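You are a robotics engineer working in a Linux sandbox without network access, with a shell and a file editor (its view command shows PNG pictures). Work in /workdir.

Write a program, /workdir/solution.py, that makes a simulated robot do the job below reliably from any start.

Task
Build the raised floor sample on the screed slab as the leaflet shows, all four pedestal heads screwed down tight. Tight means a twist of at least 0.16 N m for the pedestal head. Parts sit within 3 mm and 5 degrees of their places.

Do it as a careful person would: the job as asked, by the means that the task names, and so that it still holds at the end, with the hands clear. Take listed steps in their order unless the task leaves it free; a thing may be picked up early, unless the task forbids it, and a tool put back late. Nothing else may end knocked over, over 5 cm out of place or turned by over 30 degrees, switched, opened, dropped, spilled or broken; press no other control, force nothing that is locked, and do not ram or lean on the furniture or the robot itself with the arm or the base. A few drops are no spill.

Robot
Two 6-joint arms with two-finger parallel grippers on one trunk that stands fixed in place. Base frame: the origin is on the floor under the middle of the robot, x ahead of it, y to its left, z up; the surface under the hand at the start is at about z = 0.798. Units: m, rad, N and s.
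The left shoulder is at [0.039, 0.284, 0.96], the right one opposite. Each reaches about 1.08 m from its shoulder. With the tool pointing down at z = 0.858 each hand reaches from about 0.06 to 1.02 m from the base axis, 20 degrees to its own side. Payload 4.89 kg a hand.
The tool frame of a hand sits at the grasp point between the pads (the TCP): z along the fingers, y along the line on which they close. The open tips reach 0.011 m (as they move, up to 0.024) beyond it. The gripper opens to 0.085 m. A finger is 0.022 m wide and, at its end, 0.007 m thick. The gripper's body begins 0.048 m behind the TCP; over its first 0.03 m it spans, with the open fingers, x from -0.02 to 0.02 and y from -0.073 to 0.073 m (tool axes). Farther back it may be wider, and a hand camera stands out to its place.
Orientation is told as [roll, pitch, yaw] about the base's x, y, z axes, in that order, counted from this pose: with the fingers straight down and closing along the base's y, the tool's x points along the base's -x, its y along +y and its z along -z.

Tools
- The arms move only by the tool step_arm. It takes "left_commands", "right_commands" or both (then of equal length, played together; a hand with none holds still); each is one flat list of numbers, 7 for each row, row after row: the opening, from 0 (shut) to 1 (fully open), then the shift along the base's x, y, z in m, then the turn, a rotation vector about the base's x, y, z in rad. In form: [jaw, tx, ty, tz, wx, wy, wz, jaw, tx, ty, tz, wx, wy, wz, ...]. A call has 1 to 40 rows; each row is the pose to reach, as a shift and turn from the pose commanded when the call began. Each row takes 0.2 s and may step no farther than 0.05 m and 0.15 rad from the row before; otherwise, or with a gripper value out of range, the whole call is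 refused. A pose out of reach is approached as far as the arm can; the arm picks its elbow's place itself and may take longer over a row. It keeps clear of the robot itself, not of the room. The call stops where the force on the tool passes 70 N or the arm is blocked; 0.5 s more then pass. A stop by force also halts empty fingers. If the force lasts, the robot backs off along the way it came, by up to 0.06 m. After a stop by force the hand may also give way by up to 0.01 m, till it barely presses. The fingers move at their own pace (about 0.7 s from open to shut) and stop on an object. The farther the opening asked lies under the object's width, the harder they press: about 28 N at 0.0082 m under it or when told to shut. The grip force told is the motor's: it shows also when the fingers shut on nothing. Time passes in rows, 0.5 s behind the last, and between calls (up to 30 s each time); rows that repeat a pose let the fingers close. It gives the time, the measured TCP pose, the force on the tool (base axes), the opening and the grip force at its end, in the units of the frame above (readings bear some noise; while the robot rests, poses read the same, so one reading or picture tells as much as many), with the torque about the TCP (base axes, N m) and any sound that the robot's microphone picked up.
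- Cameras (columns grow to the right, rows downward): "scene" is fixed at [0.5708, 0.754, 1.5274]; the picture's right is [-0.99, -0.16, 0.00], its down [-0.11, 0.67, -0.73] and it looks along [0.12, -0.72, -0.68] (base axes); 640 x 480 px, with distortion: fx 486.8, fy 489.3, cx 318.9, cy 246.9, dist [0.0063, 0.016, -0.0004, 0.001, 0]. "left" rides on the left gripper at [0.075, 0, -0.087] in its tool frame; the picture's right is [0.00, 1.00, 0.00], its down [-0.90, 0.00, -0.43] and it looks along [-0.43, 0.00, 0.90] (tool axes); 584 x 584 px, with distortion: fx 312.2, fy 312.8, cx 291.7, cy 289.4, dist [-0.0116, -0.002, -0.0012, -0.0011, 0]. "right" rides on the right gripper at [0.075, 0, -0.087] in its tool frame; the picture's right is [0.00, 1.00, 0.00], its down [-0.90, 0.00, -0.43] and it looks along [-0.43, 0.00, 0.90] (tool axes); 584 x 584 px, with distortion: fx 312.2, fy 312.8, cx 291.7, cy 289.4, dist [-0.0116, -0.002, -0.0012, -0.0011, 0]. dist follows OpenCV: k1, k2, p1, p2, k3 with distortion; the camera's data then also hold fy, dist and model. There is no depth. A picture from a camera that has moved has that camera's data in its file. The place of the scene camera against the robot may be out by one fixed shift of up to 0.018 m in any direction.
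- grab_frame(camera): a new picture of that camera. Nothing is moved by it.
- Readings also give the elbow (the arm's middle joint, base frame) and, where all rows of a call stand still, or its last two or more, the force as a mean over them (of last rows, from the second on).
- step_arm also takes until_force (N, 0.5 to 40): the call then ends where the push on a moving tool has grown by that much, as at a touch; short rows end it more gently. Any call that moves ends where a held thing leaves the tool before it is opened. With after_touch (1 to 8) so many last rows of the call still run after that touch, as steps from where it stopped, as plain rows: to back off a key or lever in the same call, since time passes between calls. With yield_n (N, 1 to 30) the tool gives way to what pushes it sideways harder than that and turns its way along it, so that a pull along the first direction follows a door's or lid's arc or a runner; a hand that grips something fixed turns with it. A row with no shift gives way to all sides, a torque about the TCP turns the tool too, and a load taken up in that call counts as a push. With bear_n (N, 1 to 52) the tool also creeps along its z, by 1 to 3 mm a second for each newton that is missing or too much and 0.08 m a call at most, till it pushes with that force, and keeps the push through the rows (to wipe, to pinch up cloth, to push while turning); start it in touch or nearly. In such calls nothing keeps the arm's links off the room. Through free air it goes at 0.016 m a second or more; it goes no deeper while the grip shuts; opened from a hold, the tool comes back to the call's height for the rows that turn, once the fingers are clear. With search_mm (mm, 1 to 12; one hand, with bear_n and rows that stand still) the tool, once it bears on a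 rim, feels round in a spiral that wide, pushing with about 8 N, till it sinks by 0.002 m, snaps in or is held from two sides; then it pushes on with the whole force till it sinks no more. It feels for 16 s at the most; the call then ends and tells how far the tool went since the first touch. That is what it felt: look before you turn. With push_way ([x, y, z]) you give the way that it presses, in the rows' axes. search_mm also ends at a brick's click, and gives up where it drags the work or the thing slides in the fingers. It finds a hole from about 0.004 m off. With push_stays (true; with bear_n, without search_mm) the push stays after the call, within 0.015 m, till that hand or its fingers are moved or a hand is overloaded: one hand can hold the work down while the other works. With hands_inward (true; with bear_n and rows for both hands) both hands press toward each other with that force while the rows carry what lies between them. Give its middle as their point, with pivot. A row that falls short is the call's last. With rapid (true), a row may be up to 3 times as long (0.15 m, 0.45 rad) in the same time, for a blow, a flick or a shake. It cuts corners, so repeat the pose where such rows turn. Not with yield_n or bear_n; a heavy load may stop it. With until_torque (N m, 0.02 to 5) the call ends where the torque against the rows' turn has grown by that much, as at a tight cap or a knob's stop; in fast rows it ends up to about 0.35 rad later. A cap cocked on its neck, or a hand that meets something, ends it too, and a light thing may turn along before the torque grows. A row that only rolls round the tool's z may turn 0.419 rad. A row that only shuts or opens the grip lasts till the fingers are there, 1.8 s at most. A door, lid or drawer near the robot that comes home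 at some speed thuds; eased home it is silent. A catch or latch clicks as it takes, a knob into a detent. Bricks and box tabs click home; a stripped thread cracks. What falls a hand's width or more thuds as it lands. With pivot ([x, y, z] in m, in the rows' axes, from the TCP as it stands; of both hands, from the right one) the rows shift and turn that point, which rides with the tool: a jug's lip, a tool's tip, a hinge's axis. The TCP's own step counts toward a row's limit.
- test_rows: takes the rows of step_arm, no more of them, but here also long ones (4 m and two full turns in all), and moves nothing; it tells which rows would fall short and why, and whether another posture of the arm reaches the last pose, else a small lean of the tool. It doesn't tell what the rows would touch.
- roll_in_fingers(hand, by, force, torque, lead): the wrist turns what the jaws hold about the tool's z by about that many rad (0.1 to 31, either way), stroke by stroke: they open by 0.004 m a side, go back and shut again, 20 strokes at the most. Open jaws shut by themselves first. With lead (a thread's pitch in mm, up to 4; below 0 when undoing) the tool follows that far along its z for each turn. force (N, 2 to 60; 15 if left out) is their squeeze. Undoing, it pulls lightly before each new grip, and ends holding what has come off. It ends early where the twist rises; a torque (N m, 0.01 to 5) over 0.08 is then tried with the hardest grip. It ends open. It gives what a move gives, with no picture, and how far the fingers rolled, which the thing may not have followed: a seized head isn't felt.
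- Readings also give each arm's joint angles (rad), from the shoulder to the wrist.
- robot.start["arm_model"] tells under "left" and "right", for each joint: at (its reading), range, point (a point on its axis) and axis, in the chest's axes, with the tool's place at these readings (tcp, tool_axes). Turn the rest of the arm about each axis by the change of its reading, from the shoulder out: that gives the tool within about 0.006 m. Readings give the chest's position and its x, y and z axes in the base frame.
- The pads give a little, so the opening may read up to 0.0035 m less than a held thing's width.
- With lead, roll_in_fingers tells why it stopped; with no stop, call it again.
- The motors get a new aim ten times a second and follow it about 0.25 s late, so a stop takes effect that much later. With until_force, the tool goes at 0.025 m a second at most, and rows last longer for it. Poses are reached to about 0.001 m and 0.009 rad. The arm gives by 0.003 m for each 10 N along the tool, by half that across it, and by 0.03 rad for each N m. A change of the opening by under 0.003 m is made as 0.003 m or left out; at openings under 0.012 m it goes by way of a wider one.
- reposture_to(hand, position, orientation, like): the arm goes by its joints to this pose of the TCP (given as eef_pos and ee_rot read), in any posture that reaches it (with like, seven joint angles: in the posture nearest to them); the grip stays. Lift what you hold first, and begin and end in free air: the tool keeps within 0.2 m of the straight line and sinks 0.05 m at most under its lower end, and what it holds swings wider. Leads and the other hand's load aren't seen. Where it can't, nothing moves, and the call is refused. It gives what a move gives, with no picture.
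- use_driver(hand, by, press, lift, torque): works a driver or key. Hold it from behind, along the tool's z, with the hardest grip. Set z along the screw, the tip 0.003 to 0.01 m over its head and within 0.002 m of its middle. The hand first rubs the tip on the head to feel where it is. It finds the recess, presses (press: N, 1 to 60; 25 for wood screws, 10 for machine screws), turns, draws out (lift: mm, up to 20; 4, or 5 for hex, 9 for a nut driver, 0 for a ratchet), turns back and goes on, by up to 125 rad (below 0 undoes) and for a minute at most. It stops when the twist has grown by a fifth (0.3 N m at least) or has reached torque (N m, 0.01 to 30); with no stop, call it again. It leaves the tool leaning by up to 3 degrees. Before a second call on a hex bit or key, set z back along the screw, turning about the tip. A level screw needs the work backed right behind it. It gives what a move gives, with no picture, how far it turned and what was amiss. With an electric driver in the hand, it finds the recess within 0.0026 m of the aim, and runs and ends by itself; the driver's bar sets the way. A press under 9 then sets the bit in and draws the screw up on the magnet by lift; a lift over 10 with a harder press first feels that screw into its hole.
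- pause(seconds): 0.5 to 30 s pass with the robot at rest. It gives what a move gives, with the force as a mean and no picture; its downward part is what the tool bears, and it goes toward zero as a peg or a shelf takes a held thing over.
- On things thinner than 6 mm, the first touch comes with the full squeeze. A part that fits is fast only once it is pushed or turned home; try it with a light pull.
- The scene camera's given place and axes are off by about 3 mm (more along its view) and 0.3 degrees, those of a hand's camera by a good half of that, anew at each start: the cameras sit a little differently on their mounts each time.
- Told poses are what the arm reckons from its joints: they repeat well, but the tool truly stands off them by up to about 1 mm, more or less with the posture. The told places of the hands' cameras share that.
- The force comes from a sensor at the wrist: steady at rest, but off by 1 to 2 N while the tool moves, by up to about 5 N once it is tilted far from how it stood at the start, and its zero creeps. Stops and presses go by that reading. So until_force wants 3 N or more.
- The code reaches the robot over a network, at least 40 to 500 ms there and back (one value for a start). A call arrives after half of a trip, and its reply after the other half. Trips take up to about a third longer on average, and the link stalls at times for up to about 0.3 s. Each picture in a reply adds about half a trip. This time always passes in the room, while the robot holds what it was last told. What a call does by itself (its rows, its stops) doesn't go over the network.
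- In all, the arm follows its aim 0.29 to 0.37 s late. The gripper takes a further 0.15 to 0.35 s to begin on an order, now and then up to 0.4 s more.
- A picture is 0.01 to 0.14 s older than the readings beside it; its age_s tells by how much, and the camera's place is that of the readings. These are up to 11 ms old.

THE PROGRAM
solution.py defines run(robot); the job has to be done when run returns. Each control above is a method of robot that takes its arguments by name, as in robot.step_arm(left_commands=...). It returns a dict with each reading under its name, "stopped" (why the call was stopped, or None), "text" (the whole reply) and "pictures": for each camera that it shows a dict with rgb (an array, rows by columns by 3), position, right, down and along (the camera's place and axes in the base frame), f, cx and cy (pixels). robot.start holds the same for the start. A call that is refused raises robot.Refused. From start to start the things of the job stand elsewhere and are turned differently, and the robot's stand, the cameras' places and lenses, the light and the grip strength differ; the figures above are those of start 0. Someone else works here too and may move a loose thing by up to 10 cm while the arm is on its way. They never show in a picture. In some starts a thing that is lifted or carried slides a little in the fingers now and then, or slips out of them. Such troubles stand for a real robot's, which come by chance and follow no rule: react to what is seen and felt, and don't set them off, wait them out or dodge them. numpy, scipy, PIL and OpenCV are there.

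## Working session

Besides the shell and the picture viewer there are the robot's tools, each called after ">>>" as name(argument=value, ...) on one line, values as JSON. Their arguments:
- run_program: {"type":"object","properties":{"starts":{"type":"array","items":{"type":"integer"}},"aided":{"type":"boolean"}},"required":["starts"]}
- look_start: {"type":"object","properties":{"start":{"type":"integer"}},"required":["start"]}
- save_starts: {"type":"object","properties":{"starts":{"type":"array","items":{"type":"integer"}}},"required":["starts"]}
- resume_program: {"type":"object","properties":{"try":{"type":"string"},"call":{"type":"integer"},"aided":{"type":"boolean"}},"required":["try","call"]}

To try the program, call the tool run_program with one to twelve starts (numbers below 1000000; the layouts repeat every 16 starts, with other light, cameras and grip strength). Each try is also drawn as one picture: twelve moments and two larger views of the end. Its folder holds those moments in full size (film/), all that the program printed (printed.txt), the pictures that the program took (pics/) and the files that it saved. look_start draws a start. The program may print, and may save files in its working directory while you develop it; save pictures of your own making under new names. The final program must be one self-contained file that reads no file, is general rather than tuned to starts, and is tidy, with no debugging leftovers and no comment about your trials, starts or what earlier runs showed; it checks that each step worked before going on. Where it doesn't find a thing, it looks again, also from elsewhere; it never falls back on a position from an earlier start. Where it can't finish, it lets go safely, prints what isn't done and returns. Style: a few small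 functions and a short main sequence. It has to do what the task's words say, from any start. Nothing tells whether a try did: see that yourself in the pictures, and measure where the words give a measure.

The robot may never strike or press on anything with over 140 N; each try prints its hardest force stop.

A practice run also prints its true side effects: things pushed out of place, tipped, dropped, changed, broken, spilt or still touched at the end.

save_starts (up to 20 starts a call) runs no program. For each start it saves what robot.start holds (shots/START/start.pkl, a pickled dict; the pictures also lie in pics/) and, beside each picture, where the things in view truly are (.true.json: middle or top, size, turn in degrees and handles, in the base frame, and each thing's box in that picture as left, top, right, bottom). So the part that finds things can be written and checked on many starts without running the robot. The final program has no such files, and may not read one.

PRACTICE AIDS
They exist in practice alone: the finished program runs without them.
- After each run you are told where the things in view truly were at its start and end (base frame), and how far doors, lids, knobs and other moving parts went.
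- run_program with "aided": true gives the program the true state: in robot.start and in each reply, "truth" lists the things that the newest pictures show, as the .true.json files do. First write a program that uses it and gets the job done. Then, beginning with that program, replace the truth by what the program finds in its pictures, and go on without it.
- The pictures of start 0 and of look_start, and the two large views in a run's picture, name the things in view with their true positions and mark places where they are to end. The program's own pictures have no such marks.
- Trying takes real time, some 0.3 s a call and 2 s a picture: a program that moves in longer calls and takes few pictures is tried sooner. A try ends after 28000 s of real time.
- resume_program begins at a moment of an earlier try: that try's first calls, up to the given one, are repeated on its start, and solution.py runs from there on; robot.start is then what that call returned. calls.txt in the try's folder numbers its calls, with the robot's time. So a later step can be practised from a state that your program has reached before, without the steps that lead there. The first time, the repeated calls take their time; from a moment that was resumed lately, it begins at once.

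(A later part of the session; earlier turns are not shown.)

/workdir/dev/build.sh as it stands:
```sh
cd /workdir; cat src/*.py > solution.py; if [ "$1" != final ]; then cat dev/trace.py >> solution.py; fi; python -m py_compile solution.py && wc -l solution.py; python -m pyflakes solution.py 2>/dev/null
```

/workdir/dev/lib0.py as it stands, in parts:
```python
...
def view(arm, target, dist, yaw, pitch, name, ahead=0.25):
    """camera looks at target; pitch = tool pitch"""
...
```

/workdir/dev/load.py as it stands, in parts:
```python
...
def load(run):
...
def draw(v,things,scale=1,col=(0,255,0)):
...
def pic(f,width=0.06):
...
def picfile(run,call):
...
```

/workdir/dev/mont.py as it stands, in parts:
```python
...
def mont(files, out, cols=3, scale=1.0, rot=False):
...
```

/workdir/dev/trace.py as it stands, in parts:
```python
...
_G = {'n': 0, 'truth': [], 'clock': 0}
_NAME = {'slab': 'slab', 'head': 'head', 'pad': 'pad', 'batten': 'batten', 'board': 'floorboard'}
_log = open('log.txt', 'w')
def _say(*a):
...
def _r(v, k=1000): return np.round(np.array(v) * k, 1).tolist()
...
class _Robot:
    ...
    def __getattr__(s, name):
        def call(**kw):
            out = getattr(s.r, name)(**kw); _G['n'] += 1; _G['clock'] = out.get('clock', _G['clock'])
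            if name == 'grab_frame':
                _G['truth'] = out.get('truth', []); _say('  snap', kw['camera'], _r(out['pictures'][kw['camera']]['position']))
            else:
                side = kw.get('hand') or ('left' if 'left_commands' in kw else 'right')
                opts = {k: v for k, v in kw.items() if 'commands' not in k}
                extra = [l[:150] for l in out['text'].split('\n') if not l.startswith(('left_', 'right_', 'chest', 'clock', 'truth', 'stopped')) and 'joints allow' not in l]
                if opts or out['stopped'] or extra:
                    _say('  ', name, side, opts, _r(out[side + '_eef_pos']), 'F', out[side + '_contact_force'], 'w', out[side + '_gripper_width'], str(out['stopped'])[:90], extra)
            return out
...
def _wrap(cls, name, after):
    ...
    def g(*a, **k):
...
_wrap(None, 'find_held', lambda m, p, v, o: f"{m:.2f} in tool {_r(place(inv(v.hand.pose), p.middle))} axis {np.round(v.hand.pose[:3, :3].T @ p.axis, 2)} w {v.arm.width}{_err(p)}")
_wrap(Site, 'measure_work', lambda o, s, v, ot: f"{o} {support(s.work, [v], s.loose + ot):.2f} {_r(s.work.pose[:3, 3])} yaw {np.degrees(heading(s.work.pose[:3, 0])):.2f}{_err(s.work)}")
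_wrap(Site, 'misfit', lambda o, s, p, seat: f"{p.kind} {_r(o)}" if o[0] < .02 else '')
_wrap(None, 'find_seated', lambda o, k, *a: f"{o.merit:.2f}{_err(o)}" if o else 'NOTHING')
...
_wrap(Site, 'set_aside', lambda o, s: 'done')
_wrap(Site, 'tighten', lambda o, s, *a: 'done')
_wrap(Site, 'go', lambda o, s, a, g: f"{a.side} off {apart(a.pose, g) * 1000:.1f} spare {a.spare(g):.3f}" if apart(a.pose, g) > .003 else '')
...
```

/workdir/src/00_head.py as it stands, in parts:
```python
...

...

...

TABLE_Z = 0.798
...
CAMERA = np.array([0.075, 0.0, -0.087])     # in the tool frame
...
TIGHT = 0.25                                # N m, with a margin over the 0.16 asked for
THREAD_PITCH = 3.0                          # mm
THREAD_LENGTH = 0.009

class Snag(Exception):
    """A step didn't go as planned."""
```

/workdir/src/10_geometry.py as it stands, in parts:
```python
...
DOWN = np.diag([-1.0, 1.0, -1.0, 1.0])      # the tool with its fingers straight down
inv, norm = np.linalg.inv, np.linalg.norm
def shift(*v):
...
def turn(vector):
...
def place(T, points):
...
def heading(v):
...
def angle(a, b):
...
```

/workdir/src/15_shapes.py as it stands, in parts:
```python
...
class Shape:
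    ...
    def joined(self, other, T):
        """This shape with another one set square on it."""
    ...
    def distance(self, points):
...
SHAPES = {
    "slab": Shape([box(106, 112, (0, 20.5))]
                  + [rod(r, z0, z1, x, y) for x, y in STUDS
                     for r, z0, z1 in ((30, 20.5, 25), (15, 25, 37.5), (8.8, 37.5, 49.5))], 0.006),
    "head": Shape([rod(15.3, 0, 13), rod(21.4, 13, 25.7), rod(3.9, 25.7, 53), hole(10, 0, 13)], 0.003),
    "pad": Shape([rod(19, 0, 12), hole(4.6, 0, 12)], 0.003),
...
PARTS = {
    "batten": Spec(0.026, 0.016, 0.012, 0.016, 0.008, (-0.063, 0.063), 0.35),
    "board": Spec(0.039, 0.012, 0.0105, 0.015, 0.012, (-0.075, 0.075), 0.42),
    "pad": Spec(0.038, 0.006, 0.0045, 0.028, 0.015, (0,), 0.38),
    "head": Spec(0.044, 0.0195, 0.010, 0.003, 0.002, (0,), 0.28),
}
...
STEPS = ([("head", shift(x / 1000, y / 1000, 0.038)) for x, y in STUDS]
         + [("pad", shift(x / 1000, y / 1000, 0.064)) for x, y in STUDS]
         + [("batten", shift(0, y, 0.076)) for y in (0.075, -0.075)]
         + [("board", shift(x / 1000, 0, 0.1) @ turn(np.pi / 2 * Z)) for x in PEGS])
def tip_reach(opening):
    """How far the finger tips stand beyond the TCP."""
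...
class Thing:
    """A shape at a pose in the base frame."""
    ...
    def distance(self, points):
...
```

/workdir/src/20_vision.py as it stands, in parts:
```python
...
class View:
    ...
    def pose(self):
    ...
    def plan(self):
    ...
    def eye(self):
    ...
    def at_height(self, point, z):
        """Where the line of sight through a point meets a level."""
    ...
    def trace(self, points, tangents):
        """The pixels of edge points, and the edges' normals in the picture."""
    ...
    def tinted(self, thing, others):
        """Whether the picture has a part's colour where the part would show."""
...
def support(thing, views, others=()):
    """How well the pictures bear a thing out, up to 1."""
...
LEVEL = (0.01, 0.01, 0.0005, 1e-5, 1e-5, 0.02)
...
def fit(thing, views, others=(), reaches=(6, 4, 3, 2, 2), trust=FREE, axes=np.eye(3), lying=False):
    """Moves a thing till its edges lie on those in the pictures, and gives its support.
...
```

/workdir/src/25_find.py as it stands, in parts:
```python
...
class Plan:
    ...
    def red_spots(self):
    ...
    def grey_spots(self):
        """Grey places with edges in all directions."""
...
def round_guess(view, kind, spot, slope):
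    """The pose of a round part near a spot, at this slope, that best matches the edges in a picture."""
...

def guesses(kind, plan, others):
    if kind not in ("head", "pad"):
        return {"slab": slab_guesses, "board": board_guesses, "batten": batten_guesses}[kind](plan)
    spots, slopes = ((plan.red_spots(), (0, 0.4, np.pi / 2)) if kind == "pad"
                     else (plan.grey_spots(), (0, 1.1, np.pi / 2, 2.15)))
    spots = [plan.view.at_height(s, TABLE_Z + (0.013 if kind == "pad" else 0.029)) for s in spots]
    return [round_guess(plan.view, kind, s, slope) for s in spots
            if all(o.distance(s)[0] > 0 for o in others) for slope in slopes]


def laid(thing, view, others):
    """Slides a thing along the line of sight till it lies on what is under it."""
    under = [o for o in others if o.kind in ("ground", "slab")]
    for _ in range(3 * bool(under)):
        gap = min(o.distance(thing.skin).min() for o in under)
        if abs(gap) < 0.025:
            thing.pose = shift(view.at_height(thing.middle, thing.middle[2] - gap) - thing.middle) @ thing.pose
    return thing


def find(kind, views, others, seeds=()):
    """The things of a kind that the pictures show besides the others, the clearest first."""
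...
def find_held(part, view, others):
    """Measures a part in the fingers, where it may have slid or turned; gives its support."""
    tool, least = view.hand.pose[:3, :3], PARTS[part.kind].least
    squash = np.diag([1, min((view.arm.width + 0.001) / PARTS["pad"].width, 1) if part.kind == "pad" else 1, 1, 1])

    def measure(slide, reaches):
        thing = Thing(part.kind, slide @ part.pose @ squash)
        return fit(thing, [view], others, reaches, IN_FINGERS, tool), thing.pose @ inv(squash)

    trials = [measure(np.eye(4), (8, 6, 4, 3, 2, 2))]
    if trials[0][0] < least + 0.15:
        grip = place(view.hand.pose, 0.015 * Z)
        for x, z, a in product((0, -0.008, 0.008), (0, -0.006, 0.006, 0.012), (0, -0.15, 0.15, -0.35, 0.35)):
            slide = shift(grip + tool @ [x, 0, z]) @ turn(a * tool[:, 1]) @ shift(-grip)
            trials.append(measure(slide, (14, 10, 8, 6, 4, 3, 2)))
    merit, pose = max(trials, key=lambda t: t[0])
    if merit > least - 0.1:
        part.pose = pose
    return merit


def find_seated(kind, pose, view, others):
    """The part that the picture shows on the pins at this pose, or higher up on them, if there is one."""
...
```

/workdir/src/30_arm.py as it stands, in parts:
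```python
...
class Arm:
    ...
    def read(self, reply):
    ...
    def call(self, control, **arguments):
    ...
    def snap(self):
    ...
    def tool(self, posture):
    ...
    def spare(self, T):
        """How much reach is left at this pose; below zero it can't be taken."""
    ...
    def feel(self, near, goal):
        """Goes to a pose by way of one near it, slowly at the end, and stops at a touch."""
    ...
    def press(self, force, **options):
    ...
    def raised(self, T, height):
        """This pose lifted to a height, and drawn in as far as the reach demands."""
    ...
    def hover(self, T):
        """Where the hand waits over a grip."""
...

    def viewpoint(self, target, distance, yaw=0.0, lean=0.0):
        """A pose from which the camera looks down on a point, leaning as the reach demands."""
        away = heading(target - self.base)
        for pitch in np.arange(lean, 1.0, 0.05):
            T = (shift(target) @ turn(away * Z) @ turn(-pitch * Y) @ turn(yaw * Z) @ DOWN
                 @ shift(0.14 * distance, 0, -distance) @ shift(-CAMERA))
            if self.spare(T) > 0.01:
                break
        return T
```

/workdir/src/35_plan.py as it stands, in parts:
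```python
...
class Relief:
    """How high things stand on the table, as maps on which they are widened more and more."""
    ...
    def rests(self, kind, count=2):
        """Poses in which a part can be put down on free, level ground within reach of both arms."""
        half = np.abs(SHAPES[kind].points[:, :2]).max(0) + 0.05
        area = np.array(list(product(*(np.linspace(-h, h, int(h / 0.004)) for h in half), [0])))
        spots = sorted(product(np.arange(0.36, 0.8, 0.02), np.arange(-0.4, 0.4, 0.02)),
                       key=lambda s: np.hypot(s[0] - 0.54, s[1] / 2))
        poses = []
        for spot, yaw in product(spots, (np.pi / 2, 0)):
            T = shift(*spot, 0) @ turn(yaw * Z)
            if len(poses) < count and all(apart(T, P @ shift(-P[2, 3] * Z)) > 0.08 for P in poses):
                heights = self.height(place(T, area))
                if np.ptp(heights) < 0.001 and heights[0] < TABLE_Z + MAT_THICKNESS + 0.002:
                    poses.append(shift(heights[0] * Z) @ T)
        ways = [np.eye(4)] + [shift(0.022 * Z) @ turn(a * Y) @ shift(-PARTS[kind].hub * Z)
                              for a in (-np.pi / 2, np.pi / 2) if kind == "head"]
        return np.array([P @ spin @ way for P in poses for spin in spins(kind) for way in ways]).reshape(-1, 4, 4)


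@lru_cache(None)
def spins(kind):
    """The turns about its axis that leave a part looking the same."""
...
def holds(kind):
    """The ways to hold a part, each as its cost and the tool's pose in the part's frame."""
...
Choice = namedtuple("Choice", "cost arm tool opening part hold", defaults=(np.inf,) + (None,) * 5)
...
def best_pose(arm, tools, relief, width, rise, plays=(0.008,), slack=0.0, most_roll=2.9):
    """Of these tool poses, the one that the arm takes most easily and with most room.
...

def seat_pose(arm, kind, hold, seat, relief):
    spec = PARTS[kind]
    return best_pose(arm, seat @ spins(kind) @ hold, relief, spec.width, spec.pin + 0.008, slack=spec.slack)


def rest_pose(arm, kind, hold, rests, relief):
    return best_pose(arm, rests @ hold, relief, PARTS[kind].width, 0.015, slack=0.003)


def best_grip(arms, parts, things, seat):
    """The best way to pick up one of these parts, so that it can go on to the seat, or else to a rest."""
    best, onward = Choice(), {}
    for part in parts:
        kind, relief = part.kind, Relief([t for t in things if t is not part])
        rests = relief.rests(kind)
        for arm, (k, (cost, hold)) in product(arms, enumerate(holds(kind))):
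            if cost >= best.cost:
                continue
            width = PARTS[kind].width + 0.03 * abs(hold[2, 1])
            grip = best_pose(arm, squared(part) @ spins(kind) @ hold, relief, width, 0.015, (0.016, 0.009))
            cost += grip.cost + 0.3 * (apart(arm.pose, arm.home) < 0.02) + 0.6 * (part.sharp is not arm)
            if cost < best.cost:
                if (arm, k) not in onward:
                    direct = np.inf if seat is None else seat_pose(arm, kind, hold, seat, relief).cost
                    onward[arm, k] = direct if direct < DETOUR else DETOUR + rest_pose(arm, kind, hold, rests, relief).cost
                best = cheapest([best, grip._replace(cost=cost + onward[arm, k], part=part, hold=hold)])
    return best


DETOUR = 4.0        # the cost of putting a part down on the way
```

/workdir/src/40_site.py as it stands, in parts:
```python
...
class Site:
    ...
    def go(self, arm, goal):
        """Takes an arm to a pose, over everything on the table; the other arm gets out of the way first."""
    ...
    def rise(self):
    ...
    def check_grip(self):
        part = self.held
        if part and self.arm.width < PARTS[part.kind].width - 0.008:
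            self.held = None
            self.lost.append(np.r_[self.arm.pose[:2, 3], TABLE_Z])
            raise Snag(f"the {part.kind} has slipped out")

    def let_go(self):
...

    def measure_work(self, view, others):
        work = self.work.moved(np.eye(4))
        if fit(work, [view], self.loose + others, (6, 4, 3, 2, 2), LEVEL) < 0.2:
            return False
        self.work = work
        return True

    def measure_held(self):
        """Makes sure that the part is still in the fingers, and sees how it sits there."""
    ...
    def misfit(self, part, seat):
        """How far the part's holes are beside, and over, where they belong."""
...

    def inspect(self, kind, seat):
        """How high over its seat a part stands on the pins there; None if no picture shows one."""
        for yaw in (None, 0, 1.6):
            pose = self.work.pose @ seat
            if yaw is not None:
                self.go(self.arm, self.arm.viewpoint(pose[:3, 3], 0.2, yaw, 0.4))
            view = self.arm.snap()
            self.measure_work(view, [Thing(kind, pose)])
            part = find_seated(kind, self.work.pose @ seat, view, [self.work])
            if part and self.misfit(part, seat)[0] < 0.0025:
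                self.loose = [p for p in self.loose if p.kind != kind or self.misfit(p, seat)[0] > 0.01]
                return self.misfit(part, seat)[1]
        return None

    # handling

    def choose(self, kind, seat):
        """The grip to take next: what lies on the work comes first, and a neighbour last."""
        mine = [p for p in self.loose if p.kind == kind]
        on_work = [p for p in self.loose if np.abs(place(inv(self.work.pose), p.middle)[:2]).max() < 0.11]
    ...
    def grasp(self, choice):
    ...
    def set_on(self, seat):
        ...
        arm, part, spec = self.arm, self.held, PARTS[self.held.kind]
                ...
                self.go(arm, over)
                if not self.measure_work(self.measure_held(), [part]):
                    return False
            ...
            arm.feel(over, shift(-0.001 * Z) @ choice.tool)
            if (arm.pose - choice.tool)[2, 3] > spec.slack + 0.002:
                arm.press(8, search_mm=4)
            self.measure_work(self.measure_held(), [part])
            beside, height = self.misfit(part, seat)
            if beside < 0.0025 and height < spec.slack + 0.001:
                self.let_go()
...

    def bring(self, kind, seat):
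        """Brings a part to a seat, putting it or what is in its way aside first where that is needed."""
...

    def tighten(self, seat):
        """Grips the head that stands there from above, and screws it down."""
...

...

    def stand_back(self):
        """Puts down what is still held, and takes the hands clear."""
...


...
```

```bash
cd /workdir && cat > dev/t10.py <<'E'
exec(open('/workdir/dev/load.py').read())
def work_at(n,x,y):
    w=Thing('slab',shift(x,y,.807))
    for k,seat in STEPS[:n]: w.shape=w.shape.joined(SHAPES[k],seat)
    return w
if __name__=='__main__' and sys.argv[0].endswith('t10.py'):
    v=pic(picfile('009_start33',289),.047); w=work_at(13,.752,.05); seat=STEPS[13][1]
    print(fit(w,[v],[Thing('board',w.pose@seat)],(6,4,3,2,2),LEVEL), w.pose[:3,3])
    t=Thing('board',w.pose@seat); a=draw(v,[t,w],2)
    p=find_seated('board',w.pose@seat,v,[w]); print(place(inv(w.pose@seat),p.middle),p.axis)
    b=draw(v,[p],2)
    mont([a[:900,300:1000],b[:900,300:1000]],'my/m1.png',2,1,True)
E
python dev/t10.py
```

```text
0.751736875172894 [0.75340493 0.04938265 0.80566915]
[-0.0001616   0.00011485  0.00820335] [-0.0047342  -0.01442036  0.99988481]
```

View /workdir/my/m1.png

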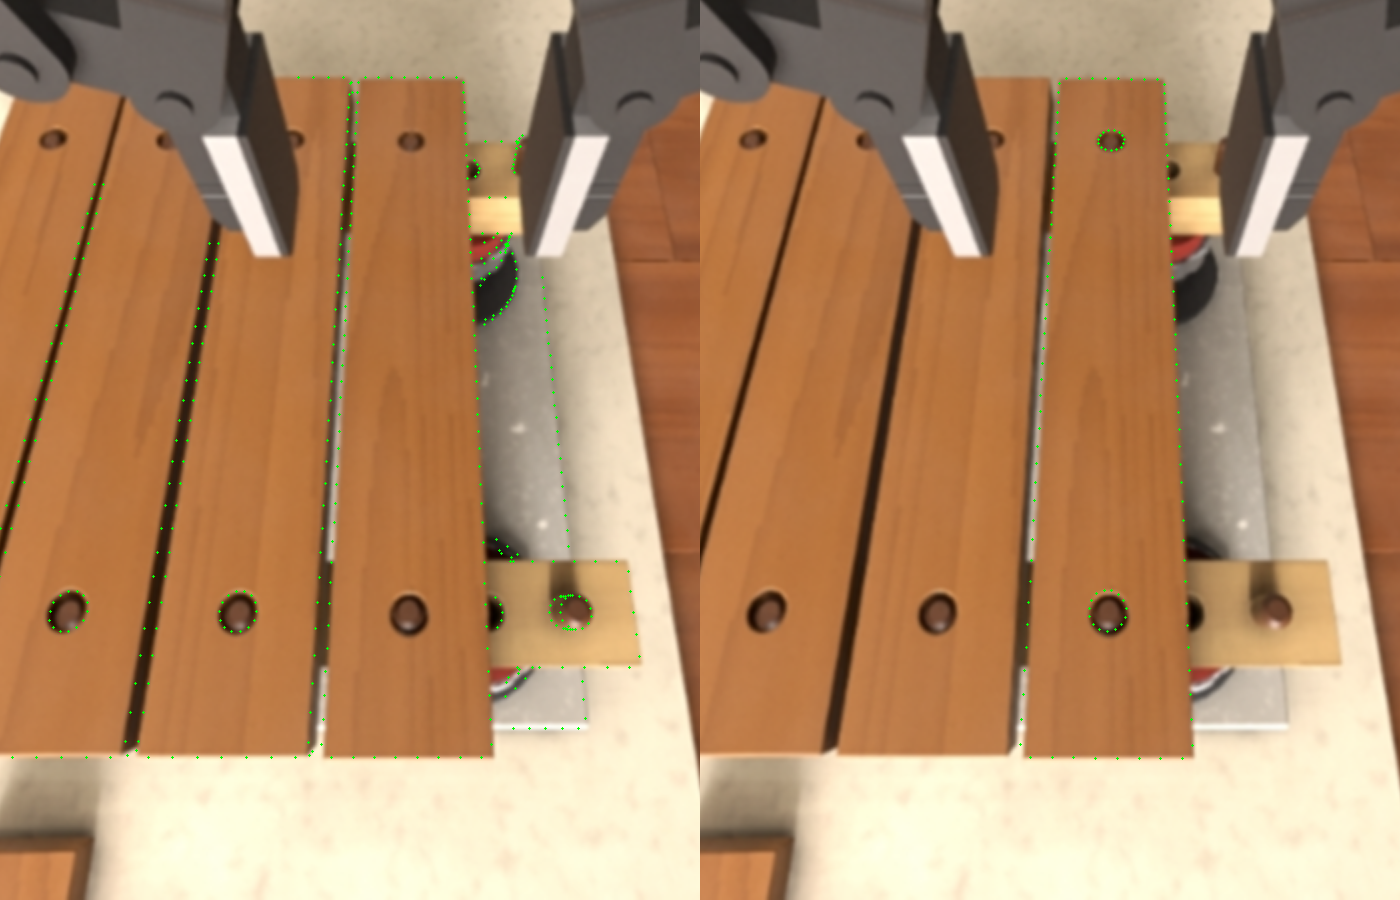

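```bash
cd /workdir && cat > dev/slides.py <<'E'
import re,sys,glob,numpy as np
for f in sum((sorted(glob.glob(f'/workdir/runs/{a}*/log.txt')) for a in sys.argv[1:]),[]):
    prev=None;kind=None;errs={};out=[]
    for l in open(f):
        if ' choose ' in l and 'NONE' not in l: kind=l.split()[3]
        if ' grasp ' in l: prev=None
        m=re.search(r'\[(\d+) .*find_held (\S+) in tool (\[.*?\]) axis \[(.*?)\] w (\S+)(?: err (\[.*?\]) tilt (\d+)/(\d+))?',l)
        if m:
            p=np.array(eval(m[3]));ax=np.array(m[4].split(),float);e=np.array(eval(m[6])) if m[6] else None
            if prev is not None and (np.linalg.norm(p-prev[0])>2 or np.linalg.norm(ax-prev[1])>.05): out.append(f'   {m[1]} {kind} {m[2]} d {np.round(p-prev[0],1)} ax {np.round(ax-prev[1],2)} err {e} {m[7]}/{m[8]}')
            prev=p,ax
            if e is not None: errs.setdefault(kind,[]).append(e)
    print(f.split('/')[-2],{k:np.round(np.median(v,0),1).tolist() for k,v in errs.items()}); print('\n'.join(out[:8]))
E
python dev/slides.py 008 009; grep -c slipped runs/00[89]*/log.txt
```

```text
008_start32 {'head': [-1.0, 0.9, -0.2], 'pad': [2.8, 1.2, -2.9]}
   83 head 0.55 d [-2.   0.   2.7] ax [0.01 0.   0.01] err [ 0.3  0.3 -1.7] 1/1
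   113 head 0.65 d [-1.4  0.   2.1] ax [0.   0.   0.01] err [-0.9  1.3 -1.9] 0/0
008_start36 {'head': [-0.3, 1.2, -0.9]}
   86 head 0.68 d [0.  0.1 0.3] ax [-0.05  0.01  0.05] err [-1.7  1.7 -0.9] 4/4
008_start47 {'head': [-0.4, 1.0, -0.6]}
   121 head 0.61 d [ 0.1  0.  -0.2] ax [-0.04 -0.01  0.03] err [-0.9  0.5 -0.6] 3/3
   164 head 0.45 d [ 1.6  0.  -2.4] ax [0.02 0.01 0.03] err [0.5 2.3 0.8] 2/3
009_start32 {'head': [-0.8, 1.0, -0.8], 'pad': [0.0, 0.9, -1.2], 'batten': [-0.8, 1.0, -0.4], 'board': [-0.4, 0.4, -0.9]}
   63 head 0.58 d [-2.9 -0.2  2.7] ax [-0.14  0.   -0.12] err [-0.6  0.  -3.4] 10/0
   65 head 0.57 d [ 1.2  0.3 -2.2] ax [ 0.   -0.03  0.  ] err [-0.3 -0.3 -0.9] 1/10
   68 head 0.69 d [-1.7  0.  -1.4] ax [0.   0.02 0.01] err [-0.8  1.1 -1. ] 1/0
   173 pad 0.78 d [ 1.1  0.  -2. ] ax [0. 0. 0.] err [-1.3  0.8  0. ] 0/0
009_start33 {'head': [-0.2, 0.6, -0.6], 'pad': [0.0, 0.4, 0.0], 'batten': [-0.4, 0.2, -0.9], 'board': [-0.2, 0.1, -0.2]}
   109 head 0.55 d [-0.4 -0.1  0.8] ax [-0.02 -0.01  0.05] err [ 0.7  1.4 -0.8] 3/3
   256 board 0.88 d [-0.3  0.5  2. ] ax [-0.01  0.    0.  ] err [ 0.  -0.  -0.4] 0/0
009_start34 {'head': [1.7, 0.4, -1.4], 'pad': [2.0, 0.0, -0.0], 'batten': [1.6, 0.5, -1.0], 'board': [0.5, 0.1, -0.7]}
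   135 head 0.43 d [-1.2  0.2  1. ] ax [-0.04 -0.01 -0.03] err [ 1.7  0.6 -1.3] 2/3
   137 head 0.44 d [ 0.2 -0.2 -5.4] ax [0.09 0.01 0.1 ] err [ 4.9 -1.2  1.9] 7/0
   140 head 0.55 d [-0.4  0.2  5.4] ax [-0.08  0.01 -0.09] err [ 1.7  0.  -2.2] 7/7
   144 head 0.38 d [-8.2 -0.8  0.5] ax [0.17 0.05 0.24] err [ 6.1 -3.3 -8. ] 17/0
   147 head 0.36 d [6.8 0.9 1. ] ax [-0.19  0.01 -0.25] err [ 2.   0.5 -3. ] 18/17
   151 head 0.52 d [ 2.  -0.1 -2.6] ax [ 0.02 -0.01  0.02] err [ 1.9 -0.6 -0.1] 2/3
   272 board 0.83 d [ 0.2  0.2 -2.2] ax [0.02 0.   0.  ] err [0.4 0.8 0. ] 1/0
   320 board 0.79 d [-2.9  0.  -0.5] ax [0.01 0.01 0.  ] err [ 0.5 -0.3 -0. ] 1/1
009_start36 {'head': [-0.1, 1.3, -0.6], 'pad': [-0.1, 1.2, -0.5], 'batten': [0.2, -0.1, -0.6], 'board': [-0.4, 1.0, -0.4]}
   85 head 0.64 d [ 0.2  0.1 -0.4] ax [-0.04  0.01  0.04] err [-2.9  1.9  0.1] 3/5
   109 head 0.46 d [-1.3  0.2  1.8] ax [ 0.   -0.01  0.  ] err [-0.1  1.2 -1.2] 1/1
   604 board 0.90 d [-0.2 -0.2 -1.2] ax [ 0.05 -0.01  0.  ] err [-0.9  1.5 -0. ] 3/3
009_start39 {'head': [-0.2, 1.2, -0.6], 'pad': [-0.4, 1.5, -0.8], 'batten': [-0.3, 1.1, -0.9], 'board': [-0.4, 1.5, -1.0]}
   58 head 0.50 d [ 0.8 -0.1 -1.4] ax [-0.04  0.02 -0.04] err [0.7 2.1 0.9] 3/3
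   149 head 0.49 d [ 0.1  0.1 -0.1] ax [-0.04  0.01  0.04] err [-1.5  0.2  0. ] 3/3
   256 board 0.73 d [2.4 0.4 6.9] ax [-0.08  0.    0.02] err [-1.5  1.6 -1.9] 5/3
   258 board 0.72 d [-0.4  0.1 -2. ] ax [ 0.03 -0.01 -0.01] err [-1.4  1.6  0.6] 2/1
   287 board 0.87 d [-0.1  0.   3.4] ax [-0.01  0.    0.  ] err [ 0.4  1.  -1.2] 0/0
009_start47 {'head': [-0.2, 1.4, -1.0]}
   156 head 0.55 d [-5.2 -0.1  4.6] ax [-0.13  0.01 -0.13] err [-0.2  1.3 -5.6] 11/1
runs/008_start32/log.txt:0
runs/008_start36/log.txt:0
runs/008_start47/log.txt:0
runs/009_start32/log.txt:0
runs/009_start33/log.txt:0
runs/009_start34/log.txt:0
runs/009_start36/log.txt:0
runs/009_start39/log.txt:0
runs/009_start47/log.txt:0
```

```bash
cd /workdir && cat > dev/ed.py <<'E'
def sub(f,a,b):
    f='/workdir/src/'+f; s=open(f).read(); assert s.count(a)==1,(f,a,s.count(a)); open(f,'w').write(s.replace(a,b))
def between(f,a,b,new):
    f='/workdir/src/'+f; s=open(f).read(); i=s.index(a); j=s.index(b,i) if b else len(s); open(f,'w').write(s[:i]+new+s[j:])
E
python - <<'E'
exec(open('dev/ed.py').read())
between('30_arm.py','    def viewpoint(',None,'''    def viewpoint(self, target, distance, yaw=0.0, lean=0.0):
        """A pose from which the camera looks down on a point, leaning and turning as the reach demands."""
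        away = heading(target - self.base)
        for spin, pitch in product((yaw, 0), sorted(np.arange(-0.7, 1.0, 0.05), key=lambda p: abs(p - lean))):
            T = (shift(target) @ turn(away * Z) @ turn(-pitch * Y) @ turn(spin * Z) @ DOWN
                 @ shift(0.14 * distance, 0, -distance) @ shift(-CAMERA))
            if self.spare(T) > 0.01:
                return T
        return self.raised(self.pose, 1.05)


''')
between('25_find.py','def guesses(','def laid(','''def guesses(kind, plan, others):
    if kind not in ("head", "pad"):
        return {"slab": slab_guesses, "board": board_guesses, "batten": batten_guesses}[kind](plan)
    spots, slopes, height = ((plan.red_spots(), (0, 0.4, np.pi / 2), 0.013) if kind == "pad"
                             else (plan.grey_spots(), (0, 1.1, np.pi / 2, 2.15), 0.029))
    poses = []
    for spot in spots:
        on_table, on_slab = (plan.view.at_height(spot, TABLE_Z + height + z) for z in (0, SLAB_THICKNESS))
        over_slab = any(o.kind == "slab" and o.distance(on_slab - height * Z)[0] < 0.005 for o in others)
        spot = on_slab if over_slab else on_table
        if all(o.distance(spot)[0] > 0 for o in others):
            poses += [round_guess(plan.view, kind, spot, slope) for slope in slopes]
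    return poses


''')
sub('00_head.py','OPEN =','SLAB_THICKNESS = 0.0205\nOPEN =')
between('25_find.py','    trials = [measure(np.eye(4), (8',None,'''    steady = measure(np.eye(4), (3, 2, 2, 2))
    trials = [(steady[0] + 0.06, steady[1]), measure(np.eye(4), (8, 6, 4, 3, 2, 2))]
    if max(merit for merit, _ in trials) < least + 0.25:
        grip = place(view.hand.pose, 0.015 * Z)
        for x, z, a in product((0, -0.008, 0.008), (0, 0.006, 0.012), (0, -0.15, 0.15, -0.35, 0.35)):
            slide = shift(grip + x * tool[:, 0] - z * Z) @ turn(a * tool[:, 1]) @ shift(-grip)
            merit, pose = measure(slide, (14, 10, 8, 6, 4, 3, 2))
            trials.append((merit - 0.03, pose))
    merit, pose = max(trials, key=lambda t: t[0])
    if merit > least - 0.1:
        part.pose = pose
    return merit


def find_seated(kind, pose, views, others):
    """The part that the pictures show on the pins at this pose, or higher up on them, if there is one."""
    trust = (0.0002, 0.0002, 0.005, 0.0003, 0.0003 if len(PARTS[kind].holes) == 1 else 0.03, 0.002)
    trials = [Thing(kind, shift(height * Z) @ pose) for height in (0, 0.005, 0.01)]
    for thing in trials:
        thing.merit = fit(thing, views, others, trust=trust, axes=pose[:3, :3])
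    best = max(trials, key=lambda t: t.merit + 0.04 * (t is trials[0]))
    return best if best.merit > PARTS[kind].least and views[-1].tinted(best, []) else None
''')
between('35_plan.py','        ways = [np.eye(4)] + [shift(0.022','@lru_cache','''        return np.array([P @ spin for P in poses for spin in spins(kind)]).reshape(-1, 4, 4)


''')
between('35_plan.py','def seat_pose(','def best_grip(','''def seat_pose(arm, kind, hold, seat, relief):
    """A head goes on only when held from above: otherwise the camera can't tell how it sits in the fingers."""
    spec = PARTS[kind]
    if kind == "head" and angle(hold[:3, 2], -Z) > 0.4:
        return Choice()
    return best_pose(arm, seat @ spins(kind) @ hold, relief, spec.width, spec.pin + 0.008, slack=spec.slack)


def rest_pose(arm, kind, hold, rests, relief):
    """How to put a part down upright; a head that can't be stood up is laid on its side, for a further turn."""
    choice = best_pose(arm, rests @ hold, relief, PARTS[kind].width, 0.015, slack=0.003)
    if not choice.arm and kind == "head":
        sides = [shift(0.022 * Z) @ turn(a * Y) @ shift(-PARTS[kind].hub * Z) for a in (-np.pi / 2, np.pi / 2)]
        tools = np.vstack([rests @ side @ hold for side in sides])
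        choice = best_pose(arm, tools, relief, PARTS[kind].width, 0.015, slack=0.003)
        return choice._replace(cost=choice.cost + DETOUR)
    return choice


''')
between('40_site.py','    def inspect(','    # handling','''    def inspect(self, kind, seat, enough):
        """How high over its seat a part stands on the pins there; None if the pictures show none.

        Unless that is low enough at first sight, it is looked at from other sides as well."""
        views, height = [], None
        for yaw, lean in ((None, 0), (0, 0.5), (1.6, 0.1)):
            pose = self.work.pose @ seat
            if yaw is not None:
                self.go(self.arm, self.arm.viewpoint(pose[:3, 3], 0.22, yaw, lean))
            views.append(self.arm.snap())
            self.measure_work(views, [Thing(kind, pose)])
            part = find_seated(kind, self.work.pose @ seat, views, [self.work])
            height = self.misfit(part, seat)[1] if part and self.misfit(part, seat)[0] < 0.0025 else None
            if height is not None and height < enough:
                break
        if height is not None:
            self.loose = [p for p in self.loose if p.kind != kind or self.misfit(p, seat)[0] > 0.01]
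        return height

''')
sub('40_site.py','def measure_work(self, view, others):','def measure_work(self, views, others):')
sub('40_site.py','if fit(work, [view], self.loose','if fit(work, views, self.loose')
sub('40_site.py','if not self.measure_work(self.measure_held(), [part]):','if not self.measure_work([self.measure_held()], [part]):')
between('40_site.py','            if (arm.pose - choice.tool)[2, 3] > spec.slack','            beside, height','''            for least, search in ((0.002, {}), (max(spec.slack - 0.001, 0.004), {"search_mm": 4})):
                if (arm.pose - choice.tool)[2, 3] > least:
                    arm.press(6, **search)
            self.measure_work([self.measure_held()], [part])
''')
sub('40_site.py','if beside < 0.0025 and height < spec.slack + 0.001:','if beside < 0.0025 and height < max(spec.slack, 0.003):')
between('40_site.py','    def tighten(','    def stand_back(','''    def approach(self, kind, seat, holds_, width, **limits):
        """Takes the better placed hand over a part on the work; gives the grip as seen from there."""
        tools, relief = self.work.pose @ seat @ holds_, Relief(self.things)
        grips = [best_pose(arm, tools, relief, width, 0.015, (0.016,), **limits) for arm in self.arms]
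        grip = min(grips, key=lambda g: g.cost + 0.4 * (g.arm is not self.arm))
        if not grip.arm:
            raise Snag(f"no arm reaches the {kind}")
        grip.arm.jaw, tool = grip.opening, inv(self.work.pose) @ grip.tool
        self.go(grip.arm, grip.arm.hover(grip.tool))
        part = Thing(kind, self.work.pose @ seat)
        self.measure_work([grip.arm.snap()], [part])
        return grip._replace(tool=self.work.pose @ tool, part=part)

    def tighten(self, seat):
        """Grips the head that stands there from above, and screws it down."""
        upright = next(hold for _, hold in holds("head") if hold[2, 2] < -0.999)
        self.grasp(self.approach("head", seat, spins("head") @ upright, PARTS["head"].width, most_roll=1.2))
        arm = self.arm
        arm.press(6)
        for _ in range(4):
            end = arm.call(self.robot.roll_in_fingers, hand=arm.side, by=31, torque=TIGHT, lead=THREAD_PITCH)["stopped"]
            if end:
                break
        arm.jaw = arm.width
        self.rise()
        if "torque" not in str(end):
            raise Snag("the head doesn't come tight")

    def push_home(self, kind, seat, height):
        """Presses a part that hangs on its pins down, with a finger tip on each side of each pin."""
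        top = SHAPES[kind].halves[0, 2] * 2 + height + tip_reach(0.014)
        for x in PARTS[kind].holes:
            leans = [spin @ turn(lean * Y) @ DOWN for spin in spins(kind) for lean in (0, -0.25, 0.25)]
            grip = self.approach(kind, seat, shift(x, 0, top) @ np.array(leans), -0.002)
            self.arm.feel(shift(0.008 * Z) @ grip.tool, shift(-height * Z) @ grip.tool)
            self.arm.press(15)
            self.rise()

    def install(self, kind, seat):
        """Does one step of the leaflet; after a snag it goes on from how things then stand."""
        thread, driven = THREAD_LENGTH * (kind == "head"), False
        for attempt in range(14):
            try:
                enough = 0.004 if driven else 0.0025 + thread
                height = self.inspect(kind, seat, enough) if attempt and not self.held else None
                if height is None:
                    if attempt and not self.lost and not self.held:
                        self.lost.append(place(self.work.pose, seat[:3, 3]))
                    driven = False
                    self.bring(kind, shift(thread * Z) @ seat)
                elif height < enough and (driven or not thread):
                    self.work.shape = self.work.shape.joined(SHAPES[kind], seat)
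                    self.left_over[kind] -= 1
                    return
                elif thread:
                    self.tighten(shift(np.clip(height, 0, thread) * Z) @ seat)
                    driven = True
                else:
                    self.push_home(kind, seat, height)
                    driven = True
            except Snag as snag:
                print("Trying again, since", snag)
        raise Snag(f"the {kind} won't go on")

''')
sub('40_site.py','''            self.lost.append(np.r_[self.arm.pose[:2, 3], TABLE_Z])
''','''            self.lost.append(np.r_[self.arm.pose[:2, 3], TABLE_Z])
            self.rise()
''')
s=open('dev/trace.py').read()
s=s.replace("support(s.work, [v], s.loose + ot)","support(s.work, v, s.loose + ot)")
s=s.replace("""_wrap(Site, 'misfit', lambda o, s, p, seat: f"{p.kind} {_r(o)}" if o[0] < .02 else '')""","""_wrap(Site, 'misfit', lambda o, s, p, seat: f"{p.kind} {_r(o)}" if p is s.held else '')""")
s=s.replace("_wrap(Site, 'tighten'","_wrap(Site, 'push_home', lambda o, s, *a: 'done')\n_wrap(Site, 'tighten'")
s=s.replace("""            if name == 'grab_frame':
""","""            if name == 'grab_frame':
                _pk.dump((_G['n'], out.get('truth')), _tf); _tf.flush()
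""").replace("_log = open","_tf = open('truths.pkl', 'wb')\n_log = open")
open('dev/trace.py','w').write(s)
E
bash dev/build.sh
cat > dev/t11.py <<'E'
exec(open('/workdir/dev/t10.py').read())
w=work_at(3,.702,.05); mat=Thing('mat',w.pose@shift(.04,0,0)); things=[w,mat,Thing('ground',mat.pose),Thing('surrounds',mat.pose)]
for c in (163,165,167,170,172,174,212,214):
    v=pic(picfile('009_start47',c)); fit(w,[v],trust=LEVEL); t0=time.time()
    print(c,[(np.round(t.middle*1000).tolist(),round(np.degrees(angle(t.axis,Z))),round(t.merit,2)) for t in find('head',[v],things)],round(time.time()-t0,1), np.round(min(norm(v.plan.view.at_height(s,.847)-[.664,.045,.847]) for s in v.plan.grey_spots())*1000))
E
python dev/t11.py
```

```text
1390 solution.py
163 [([577.0, -81.0, 823.0], 130, np.float64(0.29))] 1.8 57.0
165 [([666.0, 47.0, 842.0], 127, np.float64(0.81))] 1.4 6.0
167 [([664.0, 49.0, 842.0], 126, np.float64(0.66))] 1.4 11.0
170 [([666.0, 44.0, 842.0], 124, np.float64(0.79))] 1.5 22.0
172 [([663.0, 43.0, 842.0], 124, np.float64(0.64)), ([844.0, 160.0, 823.0], 129, np.float64(0.29))] 1.5 20.0
174 [([667.0, 46.0, 843.0], 123, np.float64(0.7))] 2.0 13.0
212 [([663.0, 43.0, 842.0], 124, np.float64(0.66))] 1.9 20.0
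214 [([666.0, 46.0, 842.0], 123, np.float64(0.71))] 2.1 14.0
```

```bash
cd /workdir && sed -i 's/(0,), 0.28),/(0,), 0.32),/' src/15_shapes.py && bash dev/build.sh
```

```text
1390 solution.py
```

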